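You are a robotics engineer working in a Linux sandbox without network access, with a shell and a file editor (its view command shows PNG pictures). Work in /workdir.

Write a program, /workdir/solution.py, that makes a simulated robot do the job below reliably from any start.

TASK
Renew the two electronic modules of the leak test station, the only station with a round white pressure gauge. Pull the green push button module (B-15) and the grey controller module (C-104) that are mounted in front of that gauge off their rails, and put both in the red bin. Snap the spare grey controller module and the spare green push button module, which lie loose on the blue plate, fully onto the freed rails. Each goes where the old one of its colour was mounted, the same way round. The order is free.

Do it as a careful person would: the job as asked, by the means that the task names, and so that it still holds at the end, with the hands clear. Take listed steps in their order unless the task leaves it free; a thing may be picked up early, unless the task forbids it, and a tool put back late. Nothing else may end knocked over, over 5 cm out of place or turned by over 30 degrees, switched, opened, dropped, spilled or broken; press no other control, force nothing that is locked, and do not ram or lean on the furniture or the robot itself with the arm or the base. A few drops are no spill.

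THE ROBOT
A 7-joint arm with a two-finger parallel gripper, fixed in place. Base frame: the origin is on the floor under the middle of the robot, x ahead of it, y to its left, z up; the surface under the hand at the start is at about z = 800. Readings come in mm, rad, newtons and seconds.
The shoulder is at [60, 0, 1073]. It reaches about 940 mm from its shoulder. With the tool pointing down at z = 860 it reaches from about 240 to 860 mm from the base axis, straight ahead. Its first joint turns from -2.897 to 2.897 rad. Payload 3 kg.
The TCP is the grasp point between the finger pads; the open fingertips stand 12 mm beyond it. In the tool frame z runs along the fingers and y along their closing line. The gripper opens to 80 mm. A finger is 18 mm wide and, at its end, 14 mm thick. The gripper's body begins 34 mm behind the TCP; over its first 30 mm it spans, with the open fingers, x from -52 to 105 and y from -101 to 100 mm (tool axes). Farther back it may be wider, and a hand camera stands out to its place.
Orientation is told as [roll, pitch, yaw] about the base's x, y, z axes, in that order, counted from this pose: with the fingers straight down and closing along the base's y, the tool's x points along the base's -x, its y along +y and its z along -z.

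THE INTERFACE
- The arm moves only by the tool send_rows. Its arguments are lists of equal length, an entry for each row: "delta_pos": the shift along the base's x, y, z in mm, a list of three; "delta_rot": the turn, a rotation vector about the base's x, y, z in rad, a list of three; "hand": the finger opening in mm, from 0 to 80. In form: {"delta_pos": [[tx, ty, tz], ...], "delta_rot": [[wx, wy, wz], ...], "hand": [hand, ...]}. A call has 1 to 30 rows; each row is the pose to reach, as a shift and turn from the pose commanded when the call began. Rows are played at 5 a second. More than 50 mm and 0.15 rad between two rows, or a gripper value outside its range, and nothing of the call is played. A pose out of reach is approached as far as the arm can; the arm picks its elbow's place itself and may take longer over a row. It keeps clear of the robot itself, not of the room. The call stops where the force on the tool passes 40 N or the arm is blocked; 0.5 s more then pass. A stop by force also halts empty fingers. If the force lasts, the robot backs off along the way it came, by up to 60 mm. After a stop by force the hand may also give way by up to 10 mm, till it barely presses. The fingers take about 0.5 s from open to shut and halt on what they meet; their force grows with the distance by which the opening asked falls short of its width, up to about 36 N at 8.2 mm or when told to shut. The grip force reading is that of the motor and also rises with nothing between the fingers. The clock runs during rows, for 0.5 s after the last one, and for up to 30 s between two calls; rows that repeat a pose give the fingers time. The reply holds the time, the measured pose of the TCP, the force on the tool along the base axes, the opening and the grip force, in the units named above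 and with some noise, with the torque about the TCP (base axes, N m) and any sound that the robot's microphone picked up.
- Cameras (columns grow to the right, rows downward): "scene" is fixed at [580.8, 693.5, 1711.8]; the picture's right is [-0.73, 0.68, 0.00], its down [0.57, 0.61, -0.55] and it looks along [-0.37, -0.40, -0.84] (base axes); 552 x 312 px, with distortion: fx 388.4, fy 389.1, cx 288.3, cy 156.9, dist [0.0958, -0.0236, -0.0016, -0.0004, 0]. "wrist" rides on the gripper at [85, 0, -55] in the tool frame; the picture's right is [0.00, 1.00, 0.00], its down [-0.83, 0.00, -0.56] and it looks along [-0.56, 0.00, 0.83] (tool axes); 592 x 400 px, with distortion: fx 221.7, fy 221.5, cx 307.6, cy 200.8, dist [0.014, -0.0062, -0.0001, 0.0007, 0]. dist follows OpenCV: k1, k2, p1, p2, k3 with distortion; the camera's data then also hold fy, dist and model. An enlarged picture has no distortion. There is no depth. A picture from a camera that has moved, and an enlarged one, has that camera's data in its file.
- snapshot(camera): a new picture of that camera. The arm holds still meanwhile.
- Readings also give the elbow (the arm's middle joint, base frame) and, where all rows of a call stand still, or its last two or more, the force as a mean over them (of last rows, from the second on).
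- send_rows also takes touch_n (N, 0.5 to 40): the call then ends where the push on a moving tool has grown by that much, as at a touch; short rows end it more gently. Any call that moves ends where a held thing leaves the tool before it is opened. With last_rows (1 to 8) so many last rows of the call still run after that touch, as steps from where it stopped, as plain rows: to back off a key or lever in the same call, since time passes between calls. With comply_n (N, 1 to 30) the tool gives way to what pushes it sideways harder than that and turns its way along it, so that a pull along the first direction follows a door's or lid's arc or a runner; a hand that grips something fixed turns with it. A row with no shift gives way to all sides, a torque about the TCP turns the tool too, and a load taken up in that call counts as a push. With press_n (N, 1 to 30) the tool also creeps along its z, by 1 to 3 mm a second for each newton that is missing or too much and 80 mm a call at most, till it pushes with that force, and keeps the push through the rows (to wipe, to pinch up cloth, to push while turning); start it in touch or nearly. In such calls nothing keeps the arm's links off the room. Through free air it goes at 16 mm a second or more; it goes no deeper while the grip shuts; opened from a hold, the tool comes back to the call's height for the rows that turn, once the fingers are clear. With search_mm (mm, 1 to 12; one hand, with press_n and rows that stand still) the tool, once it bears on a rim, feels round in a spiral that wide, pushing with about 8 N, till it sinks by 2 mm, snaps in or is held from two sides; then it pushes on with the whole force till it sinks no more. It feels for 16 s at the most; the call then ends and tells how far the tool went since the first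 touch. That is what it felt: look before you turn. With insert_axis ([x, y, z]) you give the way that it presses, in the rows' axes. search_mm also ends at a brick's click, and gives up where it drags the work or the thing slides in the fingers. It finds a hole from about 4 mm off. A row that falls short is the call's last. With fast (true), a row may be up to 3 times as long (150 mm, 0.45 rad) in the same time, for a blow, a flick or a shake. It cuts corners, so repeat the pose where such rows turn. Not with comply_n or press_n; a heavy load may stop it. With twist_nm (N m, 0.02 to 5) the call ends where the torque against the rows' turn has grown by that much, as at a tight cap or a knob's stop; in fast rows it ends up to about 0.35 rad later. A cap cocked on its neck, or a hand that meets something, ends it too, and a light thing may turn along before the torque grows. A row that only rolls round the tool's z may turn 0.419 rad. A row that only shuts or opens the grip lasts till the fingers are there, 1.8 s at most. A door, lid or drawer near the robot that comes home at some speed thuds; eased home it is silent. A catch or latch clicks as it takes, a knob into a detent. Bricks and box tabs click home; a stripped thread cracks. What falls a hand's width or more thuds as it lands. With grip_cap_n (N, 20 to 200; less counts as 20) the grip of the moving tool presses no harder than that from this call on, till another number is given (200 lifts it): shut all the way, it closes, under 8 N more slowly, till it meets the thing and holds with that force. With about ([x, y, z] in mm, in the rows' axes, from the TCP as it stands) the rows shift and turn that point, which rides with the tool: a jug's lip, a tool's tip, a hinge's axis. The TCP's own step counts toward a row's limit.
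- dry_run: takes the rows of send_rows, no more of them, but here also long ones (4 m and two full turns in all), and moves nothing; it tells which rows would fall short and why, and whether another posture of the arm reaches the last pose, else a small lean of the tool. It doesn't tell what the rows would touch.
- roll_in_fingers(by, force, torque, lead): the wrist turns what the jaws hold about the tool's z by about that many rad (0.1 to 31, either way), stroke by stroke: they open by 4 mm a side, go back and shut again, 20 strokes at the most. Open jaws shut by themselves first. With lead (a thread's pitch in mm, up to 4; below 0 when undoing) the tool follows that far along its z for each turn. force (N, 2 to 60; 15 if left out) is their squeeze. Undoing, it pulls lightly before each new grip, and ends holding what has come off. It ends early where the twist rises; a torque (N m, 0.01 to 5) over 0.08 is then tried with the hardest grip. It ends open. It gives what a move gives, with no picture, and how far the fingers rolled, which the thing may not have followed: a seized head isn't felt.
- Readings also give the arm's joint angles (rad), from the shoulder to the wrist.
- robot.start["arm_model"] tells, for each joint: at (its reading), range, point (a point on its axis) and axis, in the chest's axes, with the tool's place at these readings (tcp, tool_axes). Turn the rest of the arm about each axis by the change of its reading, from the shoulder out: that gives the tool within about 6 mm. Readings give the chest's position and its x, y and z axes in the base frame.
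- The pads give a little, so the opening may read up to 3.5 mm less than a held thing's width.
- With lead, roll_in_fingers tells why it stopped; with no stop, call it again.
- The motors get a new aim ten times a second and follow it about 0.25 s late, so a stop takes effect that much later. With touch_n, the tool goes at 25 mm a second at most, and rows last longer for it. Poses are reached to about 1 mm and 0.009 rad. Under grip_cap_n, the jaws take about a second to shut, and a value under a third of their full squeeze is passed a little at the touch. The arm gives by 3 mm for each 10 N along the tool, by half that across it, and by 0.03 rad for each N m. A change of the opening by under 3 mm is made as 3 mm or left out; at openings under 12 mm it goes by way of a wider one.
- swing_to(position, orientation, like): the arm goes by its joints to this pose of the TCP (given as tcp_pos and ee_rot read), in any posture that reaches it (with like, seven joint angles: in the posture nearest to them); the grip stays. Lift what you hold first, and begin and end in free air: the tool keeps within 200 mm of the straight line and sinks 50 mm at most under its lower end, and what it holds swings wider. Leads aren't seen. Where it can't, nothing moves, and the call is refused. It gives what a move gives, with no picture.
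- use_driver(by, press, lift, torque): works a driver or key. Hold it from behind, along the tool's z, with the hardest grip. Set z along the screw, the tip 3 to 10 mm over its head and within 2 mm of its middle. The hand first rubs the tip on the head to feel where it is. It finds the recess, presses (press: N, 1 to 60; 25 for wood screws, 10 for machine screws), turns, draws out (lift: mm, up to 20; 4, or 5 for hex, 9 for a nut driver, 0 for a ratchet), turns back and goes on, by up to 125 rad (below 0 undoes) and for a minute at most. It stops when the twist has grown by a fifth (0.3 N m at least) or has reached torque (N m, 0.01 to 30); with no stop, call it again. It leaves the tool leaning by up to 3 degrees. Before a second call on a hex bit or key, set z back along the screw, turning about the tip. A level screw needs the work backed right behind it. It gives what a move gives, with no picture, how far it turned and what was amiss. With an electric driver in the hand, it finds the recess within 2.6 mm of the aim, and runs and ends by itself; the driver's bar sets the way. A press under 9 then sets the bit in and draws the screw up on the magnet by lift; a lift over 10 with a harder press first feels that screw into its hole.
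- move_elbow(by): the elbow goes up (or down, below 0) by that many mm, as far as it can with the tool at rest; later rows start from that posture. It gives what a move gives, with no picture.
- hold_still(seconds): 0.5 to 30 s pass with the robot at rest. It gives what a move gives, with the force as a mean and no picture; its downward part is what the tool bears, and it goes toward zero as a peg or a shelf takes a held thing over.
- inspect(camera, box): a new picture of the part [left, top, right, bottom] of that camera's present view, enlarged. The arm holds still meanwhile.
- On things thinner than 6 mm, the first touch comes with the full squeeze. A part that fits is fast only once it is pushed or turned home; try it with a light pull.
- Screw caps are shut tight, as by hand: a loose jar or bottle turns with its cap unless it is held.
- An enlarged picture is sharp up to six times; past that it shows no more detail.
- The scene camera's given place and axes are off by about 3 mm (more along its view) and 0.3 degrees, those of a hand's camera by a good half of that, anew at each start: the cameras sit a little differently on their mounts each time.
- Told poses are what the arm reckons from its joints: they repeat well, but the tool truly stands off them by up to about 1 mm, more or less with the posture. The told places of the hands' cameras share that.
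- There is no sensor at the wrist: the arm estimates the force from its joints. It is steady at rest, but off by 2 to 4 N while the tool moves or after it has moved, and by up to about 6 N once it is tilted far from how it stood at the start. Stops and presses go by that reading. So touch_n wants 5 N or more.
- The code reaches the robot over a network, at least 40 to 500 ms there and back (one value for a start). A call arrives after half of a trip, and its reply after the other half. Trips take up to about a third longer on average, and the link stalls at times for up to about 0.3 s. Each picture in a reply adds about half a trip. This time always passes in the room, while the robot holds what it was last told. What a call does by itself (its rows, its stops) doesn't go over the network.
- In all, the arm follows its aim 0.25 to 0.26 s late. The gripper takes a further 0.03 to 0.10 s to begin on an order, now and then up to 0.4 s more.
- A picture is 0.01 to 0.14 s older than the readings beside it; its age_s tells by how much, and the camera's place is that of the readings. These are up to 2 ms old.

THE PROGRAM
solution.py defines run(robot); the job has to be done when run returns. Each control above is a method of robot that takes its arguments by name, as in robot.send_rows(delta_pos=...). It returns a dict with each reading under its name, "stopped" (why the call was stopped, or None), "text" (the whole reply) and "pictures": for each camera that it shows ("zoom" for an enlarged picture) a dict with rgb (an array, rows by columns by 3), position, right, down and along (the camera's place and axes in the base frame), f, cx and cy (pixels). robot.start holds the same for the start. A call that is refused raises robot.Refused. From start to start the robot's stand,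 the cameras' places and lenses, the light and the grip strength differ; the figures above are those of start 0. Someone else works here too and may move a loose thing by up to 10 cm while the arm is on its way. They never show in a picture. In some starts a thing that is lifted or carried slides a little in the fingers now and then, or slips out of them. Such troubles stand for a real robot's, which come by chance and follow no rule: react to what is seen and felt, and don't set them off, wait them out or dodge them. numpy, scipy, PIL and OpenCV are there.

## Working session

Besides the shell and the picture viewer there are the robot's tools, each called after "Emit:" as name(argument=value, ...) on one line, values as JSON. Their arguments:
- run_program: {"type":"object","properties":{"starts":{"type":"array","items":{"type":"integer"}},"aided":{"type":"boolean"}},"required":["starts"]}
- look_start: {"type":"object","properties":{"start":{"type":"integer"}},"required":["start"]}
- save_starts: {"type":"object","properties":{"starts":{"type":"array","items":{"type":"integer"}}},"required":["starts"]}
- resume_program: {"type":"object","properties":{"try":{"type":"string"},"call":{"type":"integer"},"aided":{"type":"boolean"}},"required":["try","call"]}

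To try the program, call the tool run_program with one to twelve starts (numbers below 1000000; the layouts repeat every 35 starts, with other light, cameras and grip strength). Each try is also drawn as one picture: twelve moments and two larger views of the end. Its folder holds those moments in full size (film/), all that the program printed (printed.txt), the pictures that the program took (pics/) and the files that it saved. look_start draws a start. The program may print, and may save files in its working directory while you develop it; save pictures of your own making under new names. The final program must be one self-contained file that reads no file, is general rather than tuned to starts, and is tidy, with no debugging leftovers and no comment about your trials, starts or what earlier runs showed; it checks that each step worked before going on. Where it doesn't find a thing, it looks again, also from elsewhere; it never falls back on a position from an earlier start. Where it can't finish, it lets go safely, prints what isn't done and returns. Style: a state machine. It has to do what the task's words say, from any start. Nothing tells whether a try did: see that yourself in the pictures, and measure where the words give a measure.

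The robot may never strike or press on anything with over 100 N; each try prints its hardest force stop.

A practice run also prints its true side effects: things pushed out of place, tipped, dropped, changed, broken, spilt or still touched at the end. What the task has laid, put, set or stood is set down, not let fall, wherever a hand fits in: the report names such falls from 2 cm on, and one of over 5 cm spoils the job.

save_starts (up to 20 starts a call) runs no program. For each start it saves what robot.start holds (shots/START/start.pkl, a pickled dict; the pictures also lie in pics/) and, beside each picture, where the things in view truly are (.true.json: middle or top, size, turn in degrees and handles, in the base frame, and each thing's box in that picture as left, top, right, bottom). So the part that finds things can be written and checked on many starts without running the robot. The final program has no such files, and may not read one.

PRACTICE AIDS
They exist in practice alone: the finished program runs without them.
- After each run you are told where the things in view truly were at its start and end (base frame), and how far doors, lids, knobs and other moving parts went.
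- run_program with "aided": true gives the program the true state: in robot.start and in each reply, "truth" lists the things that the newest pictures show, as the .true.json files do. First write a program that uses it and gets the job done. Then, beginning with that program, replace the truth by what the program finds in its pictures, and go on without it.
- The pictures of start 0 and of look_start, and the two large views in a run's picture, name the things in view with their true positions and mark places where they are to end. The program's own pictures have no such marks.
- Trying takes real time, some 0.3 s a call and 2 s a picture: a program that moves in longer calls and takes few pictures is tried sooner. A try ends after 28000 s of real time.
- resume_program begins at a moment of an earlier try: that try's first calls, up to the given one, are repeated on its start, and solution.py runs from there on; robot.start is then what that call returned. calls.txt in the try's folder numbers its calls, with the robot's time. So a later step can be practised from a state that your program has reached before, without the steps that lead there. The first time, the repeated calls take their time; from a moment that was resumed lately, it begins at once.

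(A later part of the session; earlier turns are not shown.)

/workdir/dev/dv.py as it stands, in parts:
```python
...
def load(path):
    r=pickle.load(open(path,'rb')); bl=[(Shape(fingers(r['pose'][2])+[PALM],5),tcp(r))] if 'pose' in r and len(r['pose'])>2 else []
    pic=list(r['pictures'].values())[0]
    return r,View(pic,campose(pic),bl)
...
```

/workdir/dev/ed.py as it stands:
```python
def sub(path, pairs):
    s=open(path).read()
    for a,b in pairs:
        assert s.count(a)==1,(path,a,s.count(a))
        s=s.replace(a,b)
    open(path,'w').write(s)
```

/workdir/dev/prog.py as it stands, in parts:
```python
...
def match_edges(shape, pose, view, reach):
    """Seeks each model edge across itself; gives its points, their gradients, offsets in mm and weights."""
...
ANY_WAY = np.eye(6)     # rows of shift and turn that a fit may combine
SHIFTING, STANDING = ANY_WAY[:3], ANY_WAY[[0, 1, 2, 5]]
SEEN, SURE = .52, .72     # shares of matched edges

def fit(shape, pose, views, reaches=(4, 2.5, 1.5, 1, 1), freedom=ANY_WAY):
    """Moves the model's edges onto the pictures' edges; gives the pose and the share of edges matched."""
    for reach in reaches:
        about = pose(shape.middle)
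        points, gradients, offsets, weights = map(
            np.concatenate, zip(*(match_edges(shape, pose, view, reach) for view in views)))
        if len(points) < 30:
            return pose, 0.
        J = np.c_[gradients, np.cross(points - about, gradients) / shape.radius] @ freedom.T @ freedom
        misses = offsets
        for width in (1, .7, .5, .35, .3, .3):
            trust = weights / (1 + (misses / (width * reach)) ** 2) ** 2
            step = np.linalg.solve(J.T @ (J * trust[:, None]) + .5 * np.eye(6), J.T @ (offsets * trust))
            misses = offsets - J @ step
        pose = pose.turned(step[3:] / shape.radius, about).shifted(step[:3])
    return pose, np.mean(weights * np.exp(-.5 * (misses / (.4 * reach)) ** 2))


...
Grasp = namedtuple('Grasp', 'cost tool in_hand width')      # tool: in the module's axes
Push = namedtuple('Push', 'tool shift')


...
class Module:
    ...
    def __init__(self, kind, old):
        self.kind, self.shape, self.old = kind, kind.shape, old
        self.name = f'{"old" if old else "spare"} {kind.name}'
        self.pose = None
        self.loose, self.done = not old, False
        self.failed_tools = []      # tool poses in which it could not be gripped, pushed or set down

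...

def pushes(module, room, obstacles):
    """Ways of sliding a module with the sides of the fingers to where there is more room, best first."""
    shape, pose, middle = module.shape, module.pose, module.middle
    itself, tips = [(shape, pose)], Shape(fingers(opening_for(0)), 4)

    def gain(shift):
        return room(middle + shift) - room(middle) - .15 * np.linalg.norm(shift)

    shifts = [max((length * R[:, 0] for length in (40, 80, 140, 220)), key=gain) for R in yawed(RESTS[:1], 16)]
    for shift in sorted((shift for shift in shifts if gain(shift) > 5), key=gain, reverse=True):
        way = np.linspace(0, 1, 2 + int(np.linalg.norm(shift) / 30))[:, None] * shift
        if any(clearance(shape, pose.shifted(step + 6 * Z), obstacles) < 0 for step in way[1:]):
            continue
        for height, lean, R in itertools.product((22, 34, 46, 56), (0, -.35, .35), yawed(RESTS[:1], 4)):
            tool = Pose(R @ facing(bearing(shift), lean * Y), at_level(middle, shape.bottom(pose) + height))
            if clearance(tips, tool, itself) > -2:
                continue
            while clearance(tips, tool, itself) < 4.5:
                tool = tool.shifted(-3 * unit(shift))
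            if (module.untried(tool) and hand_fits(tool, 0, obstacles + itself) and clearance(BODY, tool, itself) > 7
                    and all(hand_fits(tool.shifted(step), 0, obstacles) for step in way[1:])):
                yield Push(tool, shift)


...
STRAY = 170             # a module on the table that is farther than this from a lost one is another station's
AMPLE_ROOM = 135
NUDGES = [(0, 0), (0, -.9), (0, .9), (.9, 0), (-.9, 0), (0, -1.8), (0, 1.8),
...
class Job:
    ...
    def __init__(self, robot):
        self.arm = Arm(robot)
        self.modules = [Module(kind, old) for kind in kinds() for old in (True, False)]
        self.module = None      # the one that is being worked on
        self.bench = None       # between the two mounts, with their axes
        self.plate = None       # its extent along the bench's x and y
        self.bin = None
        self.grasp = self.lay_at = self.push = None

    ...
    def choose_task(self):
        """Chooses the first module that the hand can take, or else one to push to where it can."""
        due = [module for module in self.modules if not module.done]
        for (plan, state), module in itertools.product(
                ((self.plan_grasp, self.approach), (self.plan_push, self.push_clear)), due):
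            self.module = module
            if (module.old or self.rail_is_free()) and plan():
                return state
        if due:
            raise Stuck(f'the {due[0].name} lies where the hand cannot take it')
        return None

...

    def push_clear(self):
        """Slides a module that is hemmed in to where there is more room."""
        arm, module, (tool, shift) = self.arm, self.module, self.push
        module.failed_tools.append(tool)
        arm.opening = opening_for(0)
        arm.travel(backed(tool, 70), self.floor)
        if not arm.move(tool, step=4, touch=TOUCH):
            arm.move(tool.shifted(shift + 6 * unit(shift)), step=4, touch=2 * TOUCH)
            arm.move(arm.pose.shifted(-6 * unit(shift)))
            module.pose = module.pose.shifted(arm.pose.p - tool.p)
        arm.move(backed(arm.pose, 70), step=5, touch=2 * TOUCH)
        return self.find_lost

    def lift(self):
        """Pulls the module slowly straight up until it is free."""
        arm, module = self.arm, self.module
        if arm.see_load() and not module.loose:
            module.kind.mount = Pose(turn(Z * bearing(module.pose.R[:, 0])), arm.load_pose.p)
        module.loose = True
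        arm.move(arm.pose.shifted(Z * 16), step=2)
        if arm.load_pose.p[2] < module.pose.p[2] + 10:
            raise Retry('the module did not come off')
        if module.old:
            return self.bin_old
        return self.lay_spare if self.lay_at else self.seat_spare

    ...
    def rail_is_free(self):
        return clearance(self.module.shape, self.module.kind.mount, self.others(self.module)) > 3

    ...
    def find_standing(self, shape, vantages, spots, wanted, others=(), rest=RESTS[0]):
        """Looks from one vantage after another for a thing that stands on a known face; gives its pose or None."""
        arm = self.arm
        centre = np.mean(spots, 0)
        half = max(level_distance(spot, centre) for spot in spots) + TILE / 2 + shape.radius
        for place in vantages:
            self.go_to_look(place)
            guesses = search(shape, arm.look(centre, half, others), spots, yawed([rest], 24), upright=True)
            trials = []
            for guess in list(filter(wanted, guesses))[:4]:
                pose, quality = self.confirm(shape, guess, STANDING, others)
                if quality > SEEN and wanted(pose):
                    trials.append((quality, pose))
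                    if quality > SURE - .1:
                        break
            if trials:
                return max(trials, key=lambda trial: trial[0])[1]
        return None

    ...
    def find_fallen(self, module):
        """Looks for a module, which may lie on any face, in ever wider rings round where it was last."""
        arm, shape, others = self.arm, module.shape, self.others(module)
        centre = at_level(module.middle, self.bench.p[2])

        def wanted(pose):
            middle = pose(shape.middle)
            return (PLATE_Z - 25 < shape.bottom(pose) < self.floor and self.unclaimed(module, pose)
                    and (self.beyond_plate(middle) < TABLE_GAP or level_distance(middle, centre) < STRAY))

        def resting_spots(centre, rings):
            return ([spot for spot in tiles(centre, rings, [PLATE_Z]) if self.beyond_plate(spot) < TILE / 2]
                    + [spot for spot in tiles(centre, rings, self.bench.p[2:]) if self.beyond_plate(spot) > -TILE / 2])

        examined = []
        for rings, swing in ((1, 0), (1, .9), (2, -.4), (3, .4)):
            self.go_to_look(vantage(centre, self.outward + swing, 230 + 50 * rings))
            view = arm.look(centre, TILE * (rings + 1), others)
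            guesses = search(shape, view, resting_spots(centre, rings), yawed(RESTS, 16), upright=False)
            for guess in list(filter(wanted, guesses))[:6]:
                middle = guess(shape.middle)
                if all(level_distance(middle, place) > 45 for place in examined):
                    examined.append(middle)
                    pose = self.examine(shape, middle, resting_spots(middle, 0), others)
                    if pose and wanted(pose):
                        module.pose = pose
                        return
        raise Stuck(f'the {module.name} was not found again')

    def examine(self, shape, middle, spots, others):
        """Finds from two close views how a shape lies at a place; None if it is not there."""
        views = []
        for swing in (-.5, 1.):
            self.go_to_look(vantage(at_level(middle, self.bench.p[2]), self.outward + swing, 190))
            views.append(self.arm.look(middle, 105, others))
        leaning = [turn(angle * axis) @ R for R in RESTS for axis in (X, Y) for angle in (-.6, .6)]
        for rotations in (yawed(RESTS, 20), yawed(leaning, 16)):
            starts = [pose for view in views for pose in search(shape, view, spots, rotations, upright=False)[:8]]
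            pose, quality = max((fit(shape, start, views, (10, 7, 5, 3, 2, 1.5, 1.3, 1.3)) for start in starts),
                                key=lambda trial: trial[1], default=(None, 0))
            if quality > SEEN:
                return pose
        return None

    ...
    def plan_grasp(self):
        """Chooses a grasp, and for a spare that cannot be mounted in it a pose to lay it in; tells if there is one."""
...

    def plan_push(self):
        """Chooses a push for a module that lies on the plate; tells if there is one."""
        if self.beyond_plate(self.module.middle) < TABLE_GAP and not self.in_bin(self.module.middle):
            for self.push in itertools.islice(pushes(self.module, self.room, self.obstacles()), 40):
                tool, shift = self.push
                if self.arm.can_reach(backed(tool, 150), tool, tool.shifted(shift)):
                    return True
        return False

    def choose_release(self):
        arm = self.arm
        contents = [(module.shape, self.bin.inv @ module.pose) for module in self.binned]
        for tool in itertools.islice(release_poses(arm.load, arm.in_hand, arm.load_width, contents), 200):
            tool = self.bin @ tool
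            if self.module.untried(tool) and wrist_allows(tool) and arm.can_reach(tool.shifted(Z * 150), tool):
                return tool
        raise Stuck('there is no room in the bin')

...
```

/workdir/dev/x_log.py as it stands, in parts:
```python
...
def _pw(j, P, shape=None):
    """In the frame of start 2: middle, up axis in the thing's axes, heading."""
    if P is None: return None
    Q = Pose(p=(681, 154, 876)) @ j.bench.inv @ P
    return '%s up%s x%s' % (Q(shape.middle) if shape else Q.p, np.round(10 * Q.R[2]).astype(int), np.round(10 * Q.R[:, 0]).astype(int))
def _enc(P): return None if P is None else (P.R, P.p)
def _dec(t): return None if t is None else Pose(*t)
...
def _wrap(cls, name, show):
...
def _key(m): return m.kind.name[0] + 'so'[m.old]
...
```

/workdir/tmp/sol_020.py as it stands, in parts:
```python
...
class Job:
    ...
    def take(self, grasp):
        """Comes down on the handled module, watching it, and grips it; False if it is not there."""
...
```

```bash
cd /workdir/dev && for f in build.py x_log.py x_drop.py x_all.py x_t2.py brief.py rep.py ed.py dv.py off.py t18.py t20.py; do echo "### $f"; cat $f; done
```

```text
### build.py
import glob,sys,os
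os.chdir('/workdir/dev')
src=''.join(open(f).read() for f in sorted(glob.glob('p[0-9]_*.py'))).rstrip()+'\n'
open('prog.py','w').write(src)
if len(sys.argv)>1:
    tail='' if sys.argv[1]=='final' else ''.join(open(f).read() for f in sys.argv[1:])
    open('/workdir/solution.py','w').write(src+tail)
### x_log.py


# ======== development logging (not part of the final program)
import pickle as _pk, time as _tm
np.set_printoptions(linewidth=200, suppress=True, precision=1)
_LOG = []; _JOB = []; _SAVED = {}; RESUME = None
_OUT = open('trace.txt', 'w')
def _p(*a):
    print(*a, file=_OUT, flush=True)
class _Rec:
    def __init__(s, robot):
        s._r = robot; s.start = robot.start; s.Refused = robot.Refused; s.t = 0; s.n = 0; _LOG.append(('start', {}, dict(robot.start)))
    def __getattr__(s, name):
        def call(**kw):
            s.n += 1
            r = getattr(s._r, name)(**kw); _LOG.append((name, kw, dict(r)))
            if name == 'send_rows':
                s.t = r['time_s']; h = [l for l in r['text'].split('\n') if l.startswith('heard')]
                if r['stopped'] or h or kw.get('touch_n') in (12, 21, 27, 6):
                    _p('    #%d' % s.n, s.t, np.array(r['tcp_pos']), 'F', np.array(r['wrist_force']), 'w', r['gripper_width'], {k: v for k, v in kw.items() if k not in ('delta_pos', 'delta_rot', 'hand')}, (r['stopped'] or '')[:50].replace('the force on the tool changed', 'touch'), h, _JOB[0].module.kind.mount.inv((Pose(Rotation.from_euler('xyz', r['ee_rot']).as_matrix() @ DOWN, r['tcp_pos']) @ _JOB[0].arm.in_hand).p) if _STATES[-1] == 'seat_spare' else '')
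            if name == 'move_elbow': _p('    #%d elbow' % s.n, _LOG[-2][2].get('joint angles', [0] * 3)[2], r['joint angles'][2])
            return r
        return call
def _ps(P):
    return None if P is None else '%s%s' % (P.p, np.degrees(rotation_vector(P.R)))
def _pw(j, P, shape=None):
    """In the frame of start 2: middle, up axis in the thing's axes, heading."""
    if P is None: return None
    Q = Pose(p=(681, 154, 876)) @ j.bench.inv @ P
    return '%s up%s x%s' % (Q(shape.middle) if shape else Q.p, np.round(10 * Q.R[2]).astype(int), np.round(10 * Q.R[:, 0]).astype(int))
def _enc(P): return None if P is None else (P.R, P.p)
def _dec(t): return None if t is None else Pose(*t)
def _dump(j):
    a = j.arm
    return dict(mods=[(_enc(m.pose), m.loose, m.done, [_enc(t) for t in m.failed_tools], _enc(m.kind.mount)) for m in j.modules], cur=j.module and j.modules.index(j.module), bench=_enc(j.bench), plate=j.plate, bin=_enc(j.bin), cam=_enc(a.camera.pose), opening=a.opening, load=bool(a.load), in_hand=_enc(a.in_hand), lw=a.load_width, lay=_enc(j.lay_at),
                grasp=j.grasp and (j.grasp.cost, _enc(j.grasp.tool), _enc(j.grasp.in_hand), j.grasp.width), push=j.push and (_enc(j.push.tool), j.push.shift), todo=dict(a.robot.__dict__.get('todo', {})))
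def _restore(j, d):
    a = j.arm
    for m, (p, m.loose, m.done, f, mo) in zip(j.modules, d['mods']): m.pose, m.failed_tools, m.kind.mount = _dec(p), [_dec(t) for t in f], _dec(mo)
    j.module = None if d['cur'] is None else j.modules[d['cur']]; j.bench, j.plate, j.bin, j.lay_at = _dec(d['bench']), d['plate'], _dec(d['bin']), _dec(d['lay'])
    a.camera.pose, a.calibrated, a.opening, a.in_hand, a.load_width = _dec(d['cam']), True, d['opening'], _dec(d['in_hand']), d['lw']
    a.load = j.module.shape if d['load'] else None
    if d['grasp']: g = d['grasp']; j.grasp = Grasp(g[0], _dec(g[1]), _dec(g[2]), g[3])
    if d['push']: j.push = Push(_dec(d['push'][0]), d['push'][1])
def _wrap(cls, name, show):
    f = getattr(cls, name)
    def g(self, *a, **k):
        rb = self.arm.robot if cls is Job else self.robot
        t = _tm.process_time()
        if show is None:
            _p('#%d' % rb.n, rb.t, name, self.module and _key(self.module)); _STATES.append(name); _SAVED[rb.n, name] = _dump(self)
        try: r = f(self, *a, **k)
        except (Dropped, Retry, Stuck) as e:
            if show is None: _p('  !!', repr(e))
            raise
        except Exception:
            import traceback; _p(traceback.format_exc()); raise
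        if show: _p('  #%d' % rb.n, name, show(self, a, r), '%.0fs' % (_tm.process_time() - t))
        return r
    g.__name__ = name
    setattr(cls, name, g)
def _key(m): return m.kind.name[0] + 'so'[m.old]
_STATES = ['']
for _n in 'find_station find_loose_things choose_task approach grip back_off push_clear lift bin_old check_bin lay_spare seat_spare park_spare check_seat find_lost finish'.split(): _wrap(Job, _n, None)
_wrap(Job, 'find_gauge', lambda s, a, r: '%s cam %s' % (r, s.arm.camera.pose.p))
_wrap(Job, 'confirm', lambda s, a, r: '%s q%.2f' % (_pw(s, r[0], a[0]) if s.bench else _ps(r[0]), r[1]) + (' seat %s' % s.module.kind.mount.inv(r[0].p) if _STATES[-1] == 'check_seat' else ''))
_wrap(Job, 'examine', lambda s, a, r: '%s -> %s' % (s.bench.inv(a[1]) + [681, 154, 876], _pw(s, r, a[0])))
_wrap(Job, 'plan_grasp', lambda s, a, r: '%s %s' % (_key(s.module), r and ('mounting' if s.grasp.cost < 0 else 'w%.0f c%.2f tool %s' % (s.grasp.width, s.grasp.cost, _pw(s, s.grasping(0)))) + (' lay %s' % _pw(s, s.lay_at, s.module.shape) if s.lay_at else '')))
_wrap(Job, 'plan_push', lambda s, a, r: '%s %s' % (_key(s.module), r and '%s by %s' % (_pw(s, s.push.tool), s.push.shift @ s.bench.R)))
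_wrap(Job, 'choose_release', lambda s, a, r: _ps(s.bin.inv @ Pose(r.R @ DOWN, r.p)))
_wrap(Job, 'push_home', lambda s, a, r: '%s %s' % (r, s.module.kind.mount.inv(s.arm.load_pose.p)))
_wrap(Arm, 'see_load', lambda s, a, r: '%s %s' % (r, _ps(Pose(s.in_hand.inv.R @ ACROSS.T, s.in_hand.inv.p))))
def run(robot):
    rec = _Rec(robot)
    try:
        if RESUME:
            folder, n, name = RESUME
            d = _pk.load(open('/workdir/runs/%s/states.pkl' % folder, 'rb'))[n, name]
            rec.n = n; _LOG[:] = _pk.load(open('/workdir/runs/%s/log.pkl' % folder, 'rb'))[:n + 1]
            rec.start = dict(_LOG[0][2]); job = Job(rec); _restore(job, d); rec.todo = d['todo']
            job.arm.reply = next(r for _, _, r in _LOG[::-1] if 'tcp_pos' in r)
            job.find_station = getattr(job, name)
        else:
            job = Job(rec)
        _JOB.append(job); job.run()
    finally:
        _pk.dump(_LOG, open('log.pkl', 'wb')); _pk.dump(_SAVED, open('states.pkl', 'wb'))
### x_drop.py

# ---- development only: lets the module slip out somewhere along a carry
DROP_IN = {'lift', 'bin_old', 'seat_spare'}
_orig_getattr = _Rec.__getattr__
def _dropping(s, name):
    call = _orig_getattr(s, name)
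    if name != 'send_rows':
        return call
    def send(**kw):
        job = _JOB[0]; arm = job.arm
        if 'rng' not in s.__dict__:
            s.rng = np.random.default_rng(int(np.sum(s.start['pictures']['wrist']['rgb'])) + SEED); s.__dict__.setdefault('todo', {})
        if arm.load and _STATES[-1] in DROP_IN and 'touch_n' not in kw:
            key = _key(job.module)
            left = s.todo.setdefault(key, s.rng.uniform(20, 520 if job.module.old else 400) if key in WHICH else np.inf)
            d = np.r_[[np.zeros(3)], kw['delta_pos']]
            way = np.cumsum(np.linalg.norm(np.diff(d, axis=0), axis=1))
            s.todo[key] -= way[-1]
            if left < way[-1]:
                s.todo[key] = np.inf
                k = min(int(np.searchsorted(way, left)), len(way) - 1)
                rows = {n: kw[n][:k + 1] + [kw[n][k]] * 3 for n in ('delta_pos', 'delta_rot')}
                r = dict(call(**rows, hand=kw['hand'][:k] + [80.] * 3 + kw['hand'][:1]))
                r['stopped'] = 'the held thing left the tool'
                _p('  DROP', key, job.bench.inv(r['tcp_pos']) + [681, 154, 876])
                return r
        return call(**kw)
    return send
_Rec.__getattr__ = _dropping
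### x_all.py
SEED = 0; WHICH = ('po', 'ps', 'co', 'cs')
### x_t2.py
RESUME=('024_start7',253,'choose_task')
def choose_task(self):
    arm=self.arm; m=self.module=self.modules[2]
    top=m.pose(m.shape.corners)[:,2].max()
    y=self.bench.R[:,1]
    tool=Pose(facing(self.outward-np.pi/2*0),at_level(m.middle,top+12)-y*0)
    tool=Pose(facing(self.outward),at_level(m.middle,top+12)-8*y)
    arm.opening=0
    arm.travel(tool.shifted(Z*30),self.floor)
    arm.move(tool.shifted(-Z*8),step=2,touch=TOUCH)
    _p('touch',arm.pose.p,top,arm.reply['wrist_force'])
    a=arm.pose
    arm.send([a]*3+path([a,a.shifted(70*y)],4),press_n=8)
    _p('dragged',arm.pose.p-a.p,arm.reply['wrist_force'],arm.reply['stopped'])
    arm.move(arm.pose.shifted(Z*60))
    arm.release()
    self.go_to_look(self.overviews[0])
    raise Stuck('test')
Job.choose_task=choose_task
### brief.py
import sys,glob,re
for d in sorted(glob.glob('/workdir/runs/%s*'%sys.argv[1])):
    print('==',d[14:]); out=[]
    for l in open(d+'/trace.txt'):
        l=re.sub(r' +',' ',l.strip())
        if 'confirm' in l:
            q=float(l.split(' q')[1][:4])
            if q>.52 or not out: continue
        if any(k in l for k in ('DROP','MOVE','examine','plan_push','!!','Error','passed','back_off','park','confirm','choose_release')) or ('plan_grasp' in l and 'mounting' not in l) or ('stopped' in l and "'touch_n': 7" in l and last not in ('bin_old','lay_spare')) or "'touch_n': 14" in l or 'see_load False' in l:
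            if 'Dropped' in l and out and 'DROP' in out[-1]: continue
            if out or 'DROP' in l or 'MOVE' in l or '!!' in l or 'back_off' in l: out.append(l[:170].replace('stopped in row','row').replace("{'touch_n': 7} ",'').replace('[ ','['))
        m=re.match(r'#\d+ [\d.]+ ([a-z_]+) \w+$',l)
        if m: last=m.group(1)
    print('\n'.join(out[:int(sys.argv[2]) if len(sys.argv)>2 else 40]))
### rep.py
import sys,glob,re
for d in sorted(glob.glob('/workdir/runs/%s_*'%sys.argv[1])):
    L=open(d+'/trace.txt').read().split('\n')
    probes=[re.findall(r'\[([^\[\]]*)\]$',l)[0].split() for l in L if "touch_n': 12" in l]
    qs=[float(l.split(' q')[1][:4]) for l in L if ' confirm ' in l]
    print(d[14:],'probes',' '.join('(%s)'%','.join(p) for p in probes),'| seen',[l.split('seat ')[1].split(']')[0]+']' for l in L if ' seat [' in l],'| elb',sum('elbow' in l for l in L),'| hard',sum("touch_n': 27" in l for l in L),'| lowq',[q for q in qs if q<.62],'| see_fail',sum('see_load False' in l for l in L),[l.strip() for l in L if '!!' in l or 'Error' in l])
### ed.py
def sub(path, pairs):
    s=open(path).read()
    for a,b in pairs:
        assert s.count(a)==1,(path,a,s.count(a))
        s=s.replace(a,b)
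    open(path,'w').write(s)
### dv.py
import pickle,glob,sys,time,json,os
sys.path.insert(0,'/workdir')
os.system('python3 /workdir/dev/build.py')
from prog import *
from mont import mont
np.set_printoptions(linewidth=200,suppress=True)
NAME={'B':'push button module','C':'controller module','bin':'reject bin'}
S={'B':BUTTON_MODULE,'C':CONTROLLER,'bin':BIN}
def campose(p): return Pose(np.c_[p['right'],p['down'],p['along']],p['position'])
def tcp(r): return Pose(r['pose'][1],r['pose'][0])
def load(path):
    r=pickle.load(open(path,'rb')); bl=[(Shape(fingers(r['pose'][2])+[PALM],5),tcp(r))] if 'pose' in r and len(r['pose'])>2 else []
    pic=list(r['pictures'].values())[0]
    return r,View(pic,campose(pic),bl)
def true_pose(t,k):
    R=turn(Z*np.radians(t['yaw']+(180 if k=='bin' else 90))); c=np.array(t['centre'],float)
    return Pose(R,c-R@{'B':[0,0,24.7],'C':[-2.9,0,40.8],'bin':[0,0,62.3]}[k])
def nearest(r,k,p):
    return min([t for t in r['truth'] if t['name']==NAME[k]],key=lambda t:np.linalg.norm(np.array(t['centre'])-p))
def draw(shape,pose,view,up=1,img=None,col=(255,0,255)):
    pts,pixels,_=visible_edges(shape,pose,view); pixels=pixels[view.blocked_at(pts-view.pose.p)>1]
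    if img is None: img=cv2.resize(view.rgb[:,:,::-1],None,fx=up,fy=up,interpolation=cv2.INTER_CUBIC)
    for u,v in np.round((pixels+.5)*up-.5).astype(int): img[v:v+(2 if up>1 else 1),u:u+(2 if up>1 else 1)]=col
    return img
def err(T,P,sh):
    d=T.inv@P; return (d(sh.middle)-sh.middle).round(1),np.degrees(rotation_vector(d.R)).round(1)
class Replay:
    """Gives an Arm as it stood at call n of a logged run."""
    def __init__(s,run): s.log=pickle.load(open('/workdir/runs/%s/log.pkl'%run,'rb')); s.start=s.log[0][2]
    def reply(s,n): return next(r for nm,kw,r in s.log[n::-1] if 'tcp_pos' in r)
    def pose(s,n):
        r=s.reply(n); return Pose(Rotation.from_euler('xyz',r['ee_rot']).as_matrix()@DOWN,r['tcp_pos'])
    def shift(s):
        if not hasattr(s,'_sh'):
            n=next(i for i,l in enumerate(s.log) if l[0]=='snapshot')
            class R: start=s.start; snapshot=staticmethod(lambda **k:s.log[n][2])
            a=Arm(R); a.reply=s.reply(n); a.calibrate(); s._sh=a.camera.pose
        return s._sh
    def view(s,n,others=()):
        t=s.pose(n); return View(list(s.log[n][2]['pictures'].values())[0],t@s.shift(),[(Shape(fingers(s.reply(n)['gripper_width'])+[PALM],50),t),*others])
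def save(imgs,cols,name='/workdir/tmp/a.png'):
    h=max(i.shape[0] for i in imgs); w=max(i.shape[1] for i in imgs); rows=-(-len(imgs)//cols)
    M=np.zeros((rows*h,cols*w,3),np.uint8)
    for k,i in enumerate(imgs): M[k//cols*h:k//cols*h+i.shape[0],k%cols*w:k%cols*w+i.shape[1]]=i
    cv2.imwrite(name,M)
### off.py
# offline planning harness: a Job in the frame of start 2 with a dummy arm
from dv import *
class FakeArm:
    load=None
    def can_reach(s,*g): return all(np.linalg.norm(p.p-[60,0,1073])<900 for p in g)
def job(olds=(True,True)):
    j=Job.__new__(Job); j.arm=FakeArm(); j.modules=[Module(k,o) for k in kinds() for o in (True,False)]
    j.bench=Pose(p=(681,154,876)); j.plate=np.array([[296-681,550-681],[-800,377-154]]); j.bin=Pose(p=(425,-180,801))
    for m,p in zip(j.modules,[(692,108,876.2),(450,40,800),(669.7,200,876),(450,180,800)]):
        m.pose=Pose(p=p)
        if m.old: m.kind.mount=m.pose
    j.grasp=j.lay_at=j.push=None
    return j
def pw(P): return '%s z%s y%s'%(P.p.round(0),P.R[:,2].round(2),P.R[:,1].round(2))
def show(j):
    t=time.time()
    try: st=j.choose_task()
    except Stuck as e: print('  STUCK',e,'%.0fs'%(time.time()-t)); return None
    m=j.module
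    if st==j.approach: print('  take',m.name,'w',j.grasp.width,'c%.2f'%j.grasp.cost,pw(j.grasping(0)),('lay up%s at %s'%(j.lay_at.R[2].round(1),j.lay_at(m.shape.middle).round(0)) if j.lay_at else ''),'%.0fs'%(time.time()-t))
    else: print('  push',m.name,pw(j.push.tool),j.push.shift.round(0),'%.0fs'%(time.time()-t))
    return st
### t18.py
from off import *
rng=np.random.default_rng(int(sys.argv[1]))
for it in range(int(sys.argv[2])):
    j=job(); k=rng.integers(4); m=j.modules[k]; j.module=m; m.loose=True
    for o in j.modules:
        if o is not m: o.done=True; o.pose=o.kind.mount if not o.old else Pose(p=(425,-140-80*(o.shape is CONTROLLER),805))
    while True:
        R=turn(Z*rng.normal(0,.5))@RESTS[rng.choice(6,p=[.3,.1,.1,.15,.15,.2])]
        m.pose=m.shape.stood(R,np.array([rng.uniform(440,555),rng.uniform(-120,200),800.]))
        if clearance(m.shape,m.pose.shifted(Z*3),j.obstacles())>0 and not j.in_bin(m.middle): break
    print(m.name[:9],m.middle.round(0),R[2].round(0),R[:,0].round(1),end=''); show(j); sys.stdout.flush()
### t20.py
from dv import *
import re
part=int(sys.argv[1]); out=[]; cnt=0
for d in sorted(glob.glob('/workdir/runs/02[34]_*')):
    run=d[14:]; r=Replay(run); st=pickle.load(open(d+'/states.pkl','rb')); keys=sorted(st)
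    for l in open(d+'/trace.txt'):
        m=re.match(r'  #(\d+) examine \[([^\]]*)\]',l)
        if not m: continue
        cnt+=1
        if cnt%2!=part: continue
        n=int(m.group(1)); S=st[next((k for k in keys if k[0]>=n),None)]; k=S['cur']
        if run=='024_start9' and n>130: k=1
        bench=Pose(*S['bench']); W=Pose(p=(681,154,876))@bench.inv; mid=W.inv(np.array(m.group(2).split(),float)); sh=[BUTTON_MODULE,CONTROLLER][k//2]
        ns=[i for i in range(n,n-6,-1) if r.log[i][0]=='inspect'][:2]
        oth=[(BIN,Pose(*S['bin']))]+[([BUTTON_MODULE,CONTROLLER][i//2],Pose(*S['mods'][i][0])) for i in range(4) if i!=k]
        vs=[r.view(i,oth) for i in ns]; x=W(mid)[0]
        spots=[at_level(mid,800.)]*int(x<600)+[at_level(mid,876.)]*int(x>500)
        starts=[p for v in vs for p in search(sh,v,spots,yawed(RESTS,20),upright=False)[:8]]
        res=[]
        for s in starts:
            P,q=fit(sh,s,vs,(10,7,5,3,2,1.5,1.3,1.3))
            qs=[fit(sh,P,[v],(2,1.3,1.3))[1] for v in vs]
            fr=[len(match_edges(sh,P,v,1.3)[0])/len(sh.points) for v in vs]
            res.append((q,np.mean(qs),P,fr))
        res.sort(key=lambda t:-t[1]); b=res[0]
        o=next((t for t in res if not t[2].near(b[2],12,.3)),None)
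        f=lambda t:'q%.2f m%.2f vis%s %s up%s'%(t[0],t[1],np.round(t[3],2),W(t[2](sh.middle)).round(0),t[2].R[2].round(1))
        print(run[2:],n,'BC'[k//2],'NONE' if 'None' in l else '',f(b),'| 2nd',o and f(o),flush=True)
```

```bash
cd /workdir/dev && cat a.txt b.txt | cut -c1-200; python3 - <<'E'
import pickle
s=pickle.load(open('/workdir/shots/0/start.pkl','rb'))
for j in s['arm_model']['joints'] if isinstance(s['arm_model'],dict) and 'joints' in s['arm_model'] else [s['arm_model']]: print(j)
E
grep -n "plan_grasp\|!!\|choose_task\|examine" ../runs/024_start4/trace.txt | cut -c1-220 | head -40
```

```text
3_start2 134 C  q0.70 m0.72 vis[0.24 0.36] [ 408. -240.  838.] up[-1.  0.  0.] | 2nd q0.53 m0.59 vis[0.17 0.29] [ 407. -240.  833.] up[ 1. -0. -0.]
3_start4 47 B  q0.78 m0.79 vis[0.36 0.26] [ 400. -115.  827.] up[ 0. -0.  1.] | 2nd q0.41 m0.47 vis[0.35 0.27] [404. -99. 816.] up[ 0.  -0.1  1. ]
3_start5 49 B  q0.79 m0.80 vis[0.41 0.39] [693.  96. 906.] up[ 0. -0.  1.] | 2nd q0.46 m0.47 vis[0.31 0.29] [694.  88. 883.] up[-0.1 -0.4 -0.9]
3_start5 132 B  q0.84 m0.86 vis[0.41 0.38] [469.  39. 824.] up[ 0. -0.  1.] | 2nd q0.61 m0.63 vis[0.28 0.32] [470.  39. 818.] up[-0.1  0.  -1. ]
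3_start5 233 C NONE q0.49 m0.54 vis[0.13 0.29] [ 657. -354.  804.] up[ 0.9 -0.  -0.5] | 2nd q0.42 m0.46 vis[0.45 0.47] [ 626. -234.  840.] up[ 1.   0.1 -0.2]
3_start5 261 C  q0.81 m0.83 vis[0.54 0.54] [453. 166. 842.] up[0. 0. 1.] | 2nd q0.46 m0.53 vis[0.5  0.51] [449. 166. 843.] up[-0. -0. -1.]
3_start7 50 B  q0.69 m0.71 vis[0.39 0.39] [696. 107. 903.] up[-0.1 -0.   1. ] | 2nd q0.45 m0.48 vis[0.31 0.29] [695. 105. 887.] up[-0.   0.2 -1. ]
4_start4 72 B  q0.73 m0.79 vis[0.27 0.29] [334.  91. 823.] up[-0. -0. -1.] | 2nd q0.69 m0.75 vis[0.27 0.29] [334.  91. 823.] up[ 0.  0. -1.]
4_start4 382 C  q0.73 m0.78 vis[0.28 0.47] [461. 205. 831.] up[ 1.   0.  -0.1] | 2nd q0.55 m0.59 vis[0.28 0.42] [464. 205. 831.] up[ 1.  -0.   0.1]
4_start7 107 B  q0.70 m0.73 vis[0.39 0.4 ] [629. 108. 899.] up[ 0.1 -0.   1. ] | 2nd q0.37 m0.43 vis[0.27 0.27] [617. 105. 902.] up[ 1.  -0.1  0.2]
4_start7 222 C  q0.68 m0.79 vis[0.54 0.54] [450. 181. 842.] up[-0.  0.  1.] | 2nd q0.47 m0.51 vis[0.5  0.51] [447. 182. 836.] up[-0.1  0.  -1. ]
4_start8 74 B  q0.58 m0.78 vis[0.41 0.4 ] [451.  41. 823.] up[-0.  0.  1.] | 2nd q0.44 m0.52 vis[0.29 0.32] [451.  42. 820.] up[ 0.1 -0.  -1. ]
3_start2 75 B  q0.83 m0.84 vis[0.41 0.4 ] [451.  34. 824.] up[ 0. -0.  1.] | 2nd q0.57 m0.61 vis[0.28 0.32] [452.  34. 816.] up[-0.1  0.  -1. ]
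3_start2 158 C  q0.83 m0.84 vis[0.53 0.54] [446. 179. 842.] up[-0.  0.  1.] | 2nd q0.47 m0.56 vis[0.43 0.42] [451. 180. 840.] up[ 0. -0. -1.]
3_start4 71 B  q0.63 m0.68 vis[0.29 0.37] [492.  57. 841.] up[-0. -1. -0.] | 2nd q0.52 m0.55 vis[0.28 0.37] [492.  57. 841.] up[ 0.  1. -0.]
3_start5 79 B  q0.76 m0.81 vis[0.41 0.4 ] [528.  25. 824.] up[ 0. -0.  1.] | 2nd q0.45 m0.48 vis[0.42 0.43] [527.  25. 824.] up[-0. -0.  1.]
3_start5 190 C  q0.73 m0.74 vis[0.47 0.28] [458.  89. 831.] up[ 1.  -0.  -0.1] | 2nd q0.56 m0.61 vis[0.42 0.28] [461.  92. 832.] up[1.  0.  0.1]
3_start5 238 C  q0.70 m0.80 vis[0.43 0.45] [ 423. -213.  836.] up[ 1.   0.  -0.1] | 2nd q0.54 m0.64 vis[0.3  0.39] [ 423. -212.  843.] up[ 0.2 -1.  -0.2]
3_start5 286 C  q0.82 m0.83 vis[0.54 0.54] [451. 166. 842.] up[0. 0. 1.] | 2nd q0.47 m0.54 vis[0.43 0.42] [454. 167. 843.] up[ 0. -0. -1.]
4_start4 45 B  q0.74 m0.77 vis[0.3  0.38] [477. -37. 831.] up[-0.6 -0.   0.8] | 2nd q0.47 m0.49 vis[0.28 0.38] [477. -45. 836.] up[-0.8 -0.1  0.5]
4_start4 325 C  q0.78 m0.81 vis[0.31 0.43] [515. 129. 831.] up[ 1.   0.  -0.1] | 2nd q0.52 m0.55 vis[0.36 0.48] [514. 129. 837.] up[-1.  -0.  -0.1]
4_start7 51 B  q0.71 m0.75 vis[0.39 0.39] [694. 107. 904.] up[ 0. -0.  1.] | 2nd q0.45 m0.46 vis[0.31 0.29] [696. 102. 881.] up[ 0.   0.3 -1. ]
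4_start7 195 C  q0.62 m0.70 vis[0.25 0.47] [411. -25. 831.] up[ 1.   0.  -0.1] | 2nd q0.55 m0.56 vis[0.33 0.39] [415. -25. 831.] up[ 1.  -0.   0.1]
4_start8 48 B  q0.56 m0.68 vis[0.32 0.32] [ 425. -193.  827.] up[ 0. -0. -1.] | 2nd q0.54 m0.66 vis[0.32 0.32] [ 425. -193.  827.] up[-0.  0. -1.]
4_start8 132 C  q0.52 m0.71 vis[0.47 0.52] [427.  49. 834.] up[-0.  1.  0.] | 2nd q0.36 m0.42 vis[0.44 0.48] [428.  48. 834.] up[ 0.  -1.   0.1]
{'at': [1.19852, -0.35709, 0.02985, 2.25758, 0.0103, 1.24041, 1.22278], 'range': [[-2.86234, 2.86234], [-1.72788, 1.72788], [-2.86234, 2.86234], [0.10472, 3.03687], [-2.86234, 2.86234], [-0.57596, 3.12414], [-3.64774, 2.07694]], 'point': [[60.0, 0.0, 0.0], [60.0, 0.0, 0.0], [19.8, -102.9, 296.1], [45.6, -30.0, 324.9], [177.8, 336.9, 278.6], [177.8, 336.9, 278.6], [207.8, 419.7, 171.6]], 'axis': [[0.0, 0.0, 1.0], [-0.9315, 0.3638, 0.0], [-0.1272, -0.3256, 0.9369], [-0.9412, 0.3376, -0.0104], [0.3226, 0.8894, -0.3239], [-0.9402, 0.3407, -0.0007], [0.0009, 0.0004, -1.0]], 'slides': [False, False, False, False, False, False, False], 'tcp': [207.9, 419.7, 71.6], 'tool_axes': [[-1.0, -0.0003, -0.0009], [-0.0003, 1.0, 0.0004], [0.0009, 0.0004, -1.0]]}
9:#17 26.1 choose_task None
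10:  #17 plan_grasp po mounting 0s
21:  !! Dropped()
26:  #45 examine [473.8 -30.8 840. ] -> [476.7 -37.3 831.3] up[-6  0  8] x[ 1  8 -6] 19s
27:#45 121.2 choose_task po
28:  #45 plan_grasp po False 5s
29:  #46 plan_grasp ps mounting 0s
39:  !! Dropped()
44:  #72 examine [333.5  91.  817.3] -> [333.7  91.4 822.6] up[  0   0 -10] x[-8  7  0] 18s
45:#72 205.4 choose_task ps
46:  #72 plan_grasp po False 5s
47:  #89 plan_grasp ps w71 c0.00 tool [333.8  91.4 827.2] up[  0   0 -10] x[-7 -8  0] lay [ 436.2 -467.2  824.7] up[  0   0 -10] x[10  0  0] 9s
57:#112 283.6 choose_task ps
58:  #112 plan_grasp po False 5s
59:  #113 plan_grasp ps w71 c1.48 tool [ 435.5 -495.4  827.9] up[ 8  0 -6] x[0 6 8] lay [ 436.2 -507.2  843.1] up[ 0 10  0] x[10  0  0] 14s
69:#136 346.2 choose_task ps
70:  #136 plan_grasp po False 5s
71:  #137 plan_grasp ps w71 c0.99 tool [ 436.3 -508.7  871. ] up[ 8  0 -6] x[0 6 8] lay [ 436.2 -467.2  824.7] up[ 0  0 10] x[ 0 10  0] 15s
82:#162 415.0 choose_task ps
83:  #162 plan_grasp po False 5s
84:  #163 plan_grasp ps w71 c0.00 tool [ 436.1 -467.2  826.6] up[  0   0 -10] x[-10   0   0] lay [ 436.2 -467.2  824.7] up[ 0  0 10] x[10  0  0] 9s
94:#186 471.5 choose_task ps
95:  #186 plan_grasp po False 5s
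96:  #197 plan_grasp ps w71 c0.00 tool [ 436.2 -467.6  826.2] up[  0   0 -10] x[ 0 10  0] lay [ 436.2 -467.2  824.7] up[ 0  0 10] x[10  0  0] 13s
106:#219 530.3 choose_task ps
107:  #219 plan_grasp po False 5s
108:  #230 plan_grasp ps w71 c0.00 tool [ 436.6 -468.2  826.2] up[  0   0 -10] x[ 0 10  0] lay [ 436.2 -467.2  824.7] up[ 0  0 10] x[10  0  0] 12s
118:#252 588.1 choose_task ps
119:  #252 plan_grasp po False 5s
120:  #253 plan_grasp ps mounting 0s
141:#293 663.5 choose_task ps
142:  #293 plan_grasp po False 5s
143:  #293 plan_grasp co mounting 0s
155:  !! Dropped()
162:  #325 examine [514.5 132.5 835. ] -> [514.9 128.7 830.7] up[10  0 -1] x[-1  0 10] 12s
163:#325 727.8 choose_task co
164:  #325 plan_grasp po False 5s
165:  #326 plan_grasp co w70 c0.03 tool [513.7 128.5 852.6] up[  0   0 -10] x[-10  -1   0] 0s
180:#354 793.5 choose_task co
181:  #354 plan_grasp po False 5s
```

```bash
cd /workdir/dev && cat t17.py; cp p5_plan.py old/p5_push.py; cp p6_job.py old/p6_push.py; python3 - <<'E'
from ed import sub
import re
s=open('p5_plan.py').read()
i=s.index('def pushes(')
s=s[:i]
s=s.replace("Push = namedtuple('Push', 'tool shift')\n","")
s=s.replace("could not be gripped, pushed or set down","could not be gripped or set down")
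open('p5_plan.py','w').write(s)
s=open('p6_job.py').read()
i=s.index('    def push_clear('); j=s.index('    def lift(')
s=s[:i]+s[j:]
i=s.index('    def plan_push('); j=s.index('    def choose_release(')
s=s[:i]+s[j:]
open('p6_job.py','w').write(s)
sub('p6_job.py',[
("self.grasp = self.lay_at = self.push = None","self.grasp = self.lay_at = None"),
('''        """Chooses the first module that the hand can take, or else one to push to where it can."""
        due = [module for module in self.modules if not module.done]
        for (plan, state), module in itertools.product(
                ((self.plan_grasp, self.approach), (self.plan_push, self.push_clear)), due):
            self.module = module
            if (module.old or self.rail_is_free()) and plan():
                return state
''','''        """Chooses the first module that is due and that the hand can take."""
        due = [module for module in self.modules if not module.done]
        for module in due:
            self.module = module
            if (module.old or self.rail_is_free()) and self.plan_grasp():
                return self.approach
'''),
("AMPLE_ROOM = 135","AMPLE_ROOM = 100"),
("for rings, swing in ((1, 0), (1, .9), (2, -.4), (3, .4)):","for rings, swing in ((2, 0), (1, .9), (3, -.4), (3, .4)):"),
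('''            pose, quality = max((fit(shape, start, views, (10, 7, 5, 3, 2, 1.5, 1.3, 1.3)) for start in starts),
                                key=lambda trial: trial[1], default=(None, 0))
            if quality > SEEN:
                return pose
''','''            poses = [fit(shape, start, views, (10, 7, 5, 3, 2, 1.5, 1.3, 1.3))[0] for start in starts]
            qualities = [np.mean([fit(shape, pose, [view], (2, 1.3, 1.3))[1] for view in views]) for pose in poses]
            if max(qualities, default=0) > LIKELY:
                return poses[np.argmax(qualities)]
'''),
("if quality > SURE - .1:","if quality > LIKELY:"),
])
sub('p3_vision.py',[
("SEEN, SURE = .52, .72     # shares of matched edges","SEEN, LIKELY, SURE = .52, .62, .72      # shares of matched edges\nLEAST_SHOWN = .15                       # with less than this share of its edges in view, a shape's fit counts less"),
("    return pose, np.mean(weights * np.exp(-.5 * (misses / (.4 * reach)) ** 2))",
 "    matched = np.sum(weights * np.exp(-.5 * (misses / (.4 * reach)) ** 2))\n    return pose, matched / max(len(points), LEAST_SHOWN * len(shape.points) * len(views))"),
])
sub('x_log.py',[
(", push=j.push and (_enc(j.push.tool), j.push.shift)",""),
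("    if d['push']: j.push = Push(_dec(d['push'][0]), d['push'][1])\n",""),
(" push_clear",""),
("_wrap(Job, 'plan_push', lambda s, a, r: '%s %s' % (_key(s.module), r and '%s by %s' % (_pw(s, s.push.tool), s.push.shift @ s.bench.R)))\n",""),
])
sub('off.py',[("j.grasp=j.lay_at=j.push=None","j.grasp=j.lay_at=None")])
E
cat > t21.py <<'E'
# replays a logged run through the present program, as far as the calls agree, and lists the visible shares in fits
from dv import *
import prog, inspect, collections
run=sys.argv[1]
log=pickle.load(open('/workdir/runs/%s/log.pkl'%run,'rb'))
class Done(BaseException): pass
class R:
    start=log[0][2]; n=0
    class Refused(Exception): pass
    def __getattr__(s,name):
        def call(**kw):
            R.n+=1
            if R.n>=len(log) or log[R.n][0]!=name: raise Done((R.n,name))
            return log[R.n][2]
        return call
f0=prog.fit; stats=collections.defaultdict(list)
def fit(shape,pose,views,reaches=(4,2.5,1.5,1,1),freedom=ANY_WAY):
    P,q=f0(shape,pose,views,reaches,freedom)
    n=sum(len(match_edges(shape,P,v,reaches[-1])[0]) for v in views)/len(shape.points)/len(views)
    names=[f.function for f in inspect.stack()[1:6] if not f.function.startswith('<')][:3]
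    if q>.4: stats[tuple(names),len(shape.points)].append(round(n,2))
    return P,q
prog.fit=fit
try: prog.run(R())
except Done as e: print('end',e,len(log))
for k,v in stats.items(): print(k,min(v),max(v))
E
ls ../runs | tail -30; python3 t21.py 024_start5 2>&1 | tail -30
```

```text
from off import *
j=job(); j.module=j.modules[0]; m=j.module; m.loose=True
print('mount clearance', [clearance(hand(80),k.mount@k.mounting_grasp.tool,j.obstacles()[:1]) for k in (m.kind,j.modules[2].kind)])
m.pose=Pose(turn([0,.096,0]),(693.5,107,880)); show(j)
m.pose=Pose(turn([0,-.096,0]),(688,107,880)); show(j)
m.pose=Pose(turn([0,0,.15]),(692,97,881.5)); show(j)
m.pose=BUTTON_MODULE.stood(turn(Z*.36)@turn(Y*np.pi),np.array([505,98,800.])); show(j)
for k in j.modules[1:]: k.done=True; k.pose=k.kind.mount if not k.old else Pose(p=(425,-220,805))
for x in (505,520,535):
  for R in (turn(Y*np.pi),np.eye(3),turn(Y*np.pi/2),turn(X*np.pi/2)):
    m.pose=BUTTON_MODULE.stood(turn(Z*.2)@R,np.array([x,98,800.])); print(x,R[2].round(0),end=''); show(j)
m.pose=BUTTON_MODULE.stood(np.eye(3),np.array([540,-150,800.])); show(j)
016_start2
017_start1
017_start10
017_start11
017_start3
018_start1
018_start13
018_start14
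018_start15
018_start16
018_start17
019_start13
020_start13
020_start15
020_start17
021_start0
021_start1
021_start2
021_start6
022_start2
023_start2
023_start4
023_start5
023_start7
024_start4
024_start7
024_start8
024_start9
025_start7
026_start7
Traceback (most recent call last):
  File "/workdir/dev/t21.py", line 5, in <module>
    log=pickle.load(open('/workdir/runs/%s/log.pkl'%run,'rb'))
                    ~~~~^^^^^^^^^^^^^^^^^^^^^^^^^^^^^^^^^^^^^
FileNotFoundError: [Errno 2] No such file or directory: '/workdir/runs/024_start5/log.pkl'
```

```bash
cd /workdir/dev && sed -i "s/def call(\*\*kw):/def call(**kw):\n            if name=='dry_run':\n                if log[R.n+1][0]!='dry_run': return {}\n            else:\n                while R.n+1<len(log) and log[R.n+1][0]=='dry_run': R.n+=1/" t21.py && (python3 t21.py 020_start13 > a.txt 2>&1 & python3 t21.py 021_start6 > b.txt 2>&1; wait; cat a.txt b.txt)
```

```text
end (58, 'inspect') 138
(('calibrate', 'go_to_look', 'find_gauge'), 1396) 0.5 0.51
(('confirm', 'find_standing', 'find_station'), 2380) 0.38 0.38
(('confirm', 'find_standing', 'find_station'), 1250) 0.54 0.54
(('confirm', 'find_standing', 'track_bin'), 1872) 0.48 0.48
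(('confirm', 'find_standing', 'find_on_plate'), 2380) 0.4 0.4
(('confirm', 'find_standing', 'find_on_plate'), 1250) 0.54 0.54
(('confirm', 'follow', 'approach'), 2380) 0.34 0.35
(('see_load', 'lift', 'run'), 2380) 0.3 0.3
(('see_load', 'bin_old', 'run'), 2380) 0.3 0.3
(('confirm', 'track_bin', 'bin_old'), 1872) 0.31 0.31
(('confirm', 'find_standing', 'check_bin'), 2380) 0.36 0.36
lift: the hand fell short of its goal
end (33, 'inspect') 41
(('calibrate', 'go_to_look', 'find_gauge'), 1396) 0.51 0.51
(('confirm', 'find_standing', 'find_station'), 2380) 0.39 0.39
(('confirm', 'find_standing', 'find_station'), 1250) 0.54 0.54
(('confirm', 'find_standing', 'track_bin'), 1872) 0.45 0.48
(('confirm', 'find_standing', 'find_on_plate'), 2380) 0.4 0.4
(('confirm', 'find_standing', 'find_on_plate'), 1250) 0.54 0.54
(('confirm', 'follow', 'approach'), 2380) 0.34 0.35
(('see_load', 'lift', 'run'), 2380) 0.31 0.31
```

```bash
cd /workdir/dev && sed -i 's/^LEAST_SHOWN = .15 /LEAST_SHOWN = .2  /' p3_vision.py && grep -n "^#\|DROP\|examine" ../runs/024_start9/trace.txt | cut -c1-160 | head -50
```

```text
1:#0 0 find_station None
5:#10 9.0 find_loose_things None
12:#21 25.3 choose_task None
14:#21 25.3 approach po
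17:#25 61.5 grip po
18:#31 70.7 lift po
21:#33 73.3 bin_old po
23:  DROP po [559.   26.4 987.2]
25:#36 79.9 find_lost po
30:  #51 examine [530.8  27.4 829.5] -> [528.4  29.5 835.7] up[-10   0   0] x[  0   0 -10] 21s
31:#51 114.7 choose_task po
33:#52 114.7 approach po
36:#56 140.8 grip po
37:#62 150.0 lift po
39:#64 155.2 bin_old po
44:#76 180.5 check_bin po
49:#82 182.3 choose_task po
51:#83 182.3 approach ps
54:#87 192.5 grip ps
55:#93 201.7 lift ps
57:#95 204.4 seat_spare ps
58:  DROP ps [622.   78.7 981.4]
60:#96 207.9 find_lost ps
63:  #108 examine [777.2  77.  900.2] -> None 34s
64:  #112 examine [722.7 108.7 868.4] -> [670.  238.3 899.1] up[ 1  1 10] x[-10   0   1] 13s
65:#112 274.8 choose_task ps
68:#112 274.8 approach co
71:#116 296.2 grip co
72:#122 305.4 lift co
75:#124 308.0 bin_old co
76:  DROP co [ 636.3  200.6 1020.9]
78:#125 310.5 find_lost co
84:  #141 examine [824.7 288.2 881.3] -> None 31s
87:  #147 examine [634.1 193.8 881.3] -> None 37s
88:  #153 examine [601.9 225.4 829. ] -> None 33s
89:  #157 examine [816.8 207.9 881.6] -> [963.2 205.9 943.8] up[ 7 -7 -4] x[-8  0  7] 29s
90:  #161 examine [755.3 287.6 900.2] -> None 35s
92:#165 554.7 finish co
```

```bash
cd /workdir/dev && echo "RESUME=('024_start9',96,'find_lost')" > x_t2.py && python3 build.py x_log.py x_drop.py x_all.py x_t2.py && python3 - <<'E'
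import pickle
s=pickle.load(open('/workdir/runs/024_start9/states.pkl','rb')); print(s[96,'find_lost']['todo'])
E
sed -n 94,100p ../runs/024_start9/calls.txt | cut -c1-120
```

```text
{'po': np.float64(inf), 'ps': inf}
94 201.8 s inspect
95 204.4 s send_rows
96 207.9 s send_rows
97 209.3 s send_rows
98 210.9 s send_rows
99 212.5 s send_rows
100 216.2 s send_rows
```

Emit:
resume_program(try="024_start9", call=96, aided=true)

```text
start 9: the program ran to its end; ended at 804 s after 289 calls; force stops 0; side effects: buttons spare tipped; picture: runs/027_start9/film.png
truly, at the start (base frame, mm): push button module middle [342.0, 636.0, 901.0], turned -45.0 degrees; reject bin middle [357.0, 244.0, 862.0], turned -135.0 degrees; controller module middle [259.0, 684.0, 917.0], turned -45.0 degrees; spare run switch middle [128.0, 503.0, 887.0], turned to 0.0 degrees (shut 0.0, open 70.0); controller module middle [118.0, 514.0, 841.0], turned -45.0 degrees; spare start button middle [196.0, 427.0, 843.0], slid to -0.0 (shut 0.0, open 3.0); leak test run switch middle [269.0, 673.0, 963.0], turned to 70.0 degrees (shut 0.0, open 70.0); leak test data plug middle [198.0, 690.0, 917.0], turned -45.0 degrees; spare stop button middle [213.0, 411.0, 843.0], slid to -0.0 (shut 0.0, open 3.0); leak test data cable middle [180.0, 653.0, 847.0]; push button module middle [219.0, 417.0, 825.0], turned -45.0 degrees; leak test start button middle [319.0, 646.0, 920.0], slid to -0.0 (shut 0.0, open 3.0); leak test stop button middle [336.0, 630.0, 920.0], slid to -0.0 (shut 0.0, open 3.0)
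truly, at the end (base frame, mm): leak test button rail middle [344.0, 639.0, 878.0], turned -45.0 degrees; push button module middle [314.0, 283.0, 840.0], turned -135.0 degrees; reject bin middle [357.0, 244.0, 862.0], turned -135.0 degrees; controller module middle [259.0, 684.0, 917.0], turned -45.0 degrees; spare run switch middle [126.0, 505.0, 887.0], turned to 0.0 degrees (shut 0.0, open 70.0); push button module middle [209.0, 408.0, 824.0], turned 135.0 degrees; leak test run switch middle [269.0, 673.0, 963.0], turned to 70.0 degrees (shut 0.0, open 70.0); controller module middle [116.0, 516.0, 841.0], turned -44.0 degrees; leak test stop button middle [327.0, 270.0, 849.0], slid to -0.0 (shut 0.0, open 3.0); gauging data plug middle [443.0, 502.0, 917.0], turned -45.0 degrees; leak test data plug middle [198.0, 690.0, 917.0], turned -45.0 degrees; gauging data cable middle [383.0, 460.0, 855.0]
truly, parts that move: spare run switch turns from 0 (shut) to 70 (open) degrees: 0 at the start, 0 to 0 on the way, 0 at the end; spare start button slides from 0 (shut) to 3 (open) mm: -0 at the start, -0 to 0.1 on the way, -0 at the end; leak test run switch turns from 0 (shut) to 70 (open) degrees: 70 at the start, 70 to 70 on the way, 70 at the end; spare stop button slides from 0 (shut) to 3 (open) mm: -0 at the start, -0 to -0 on the way, -0 at the end; leak test start button slides from 0 (shut) to 3 (open) mm: -0 at the start, -0 to -0 on the way, -0 at the end; leak test stop button slides from 0 (shut) to 3 (open) mm: -0 at the start, -0 to -0 on the way, -0 at the end; pressure knob turns from 0 (shut) to 270 (open) degrees: 225 at the start, 225 to 225 on the way, 225 at the end; gauging run switch turns from 0 (shut) to 70 (open) degrees: 70 at the start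, 70 to 70 on the way, 70 at the end
Giving up: choose_task keeps failing.
Not done: the spare push button module is not on its rail.
Not done: the old controller module is not in the bin.
Not done: the spare controller module is not on its rail.
```

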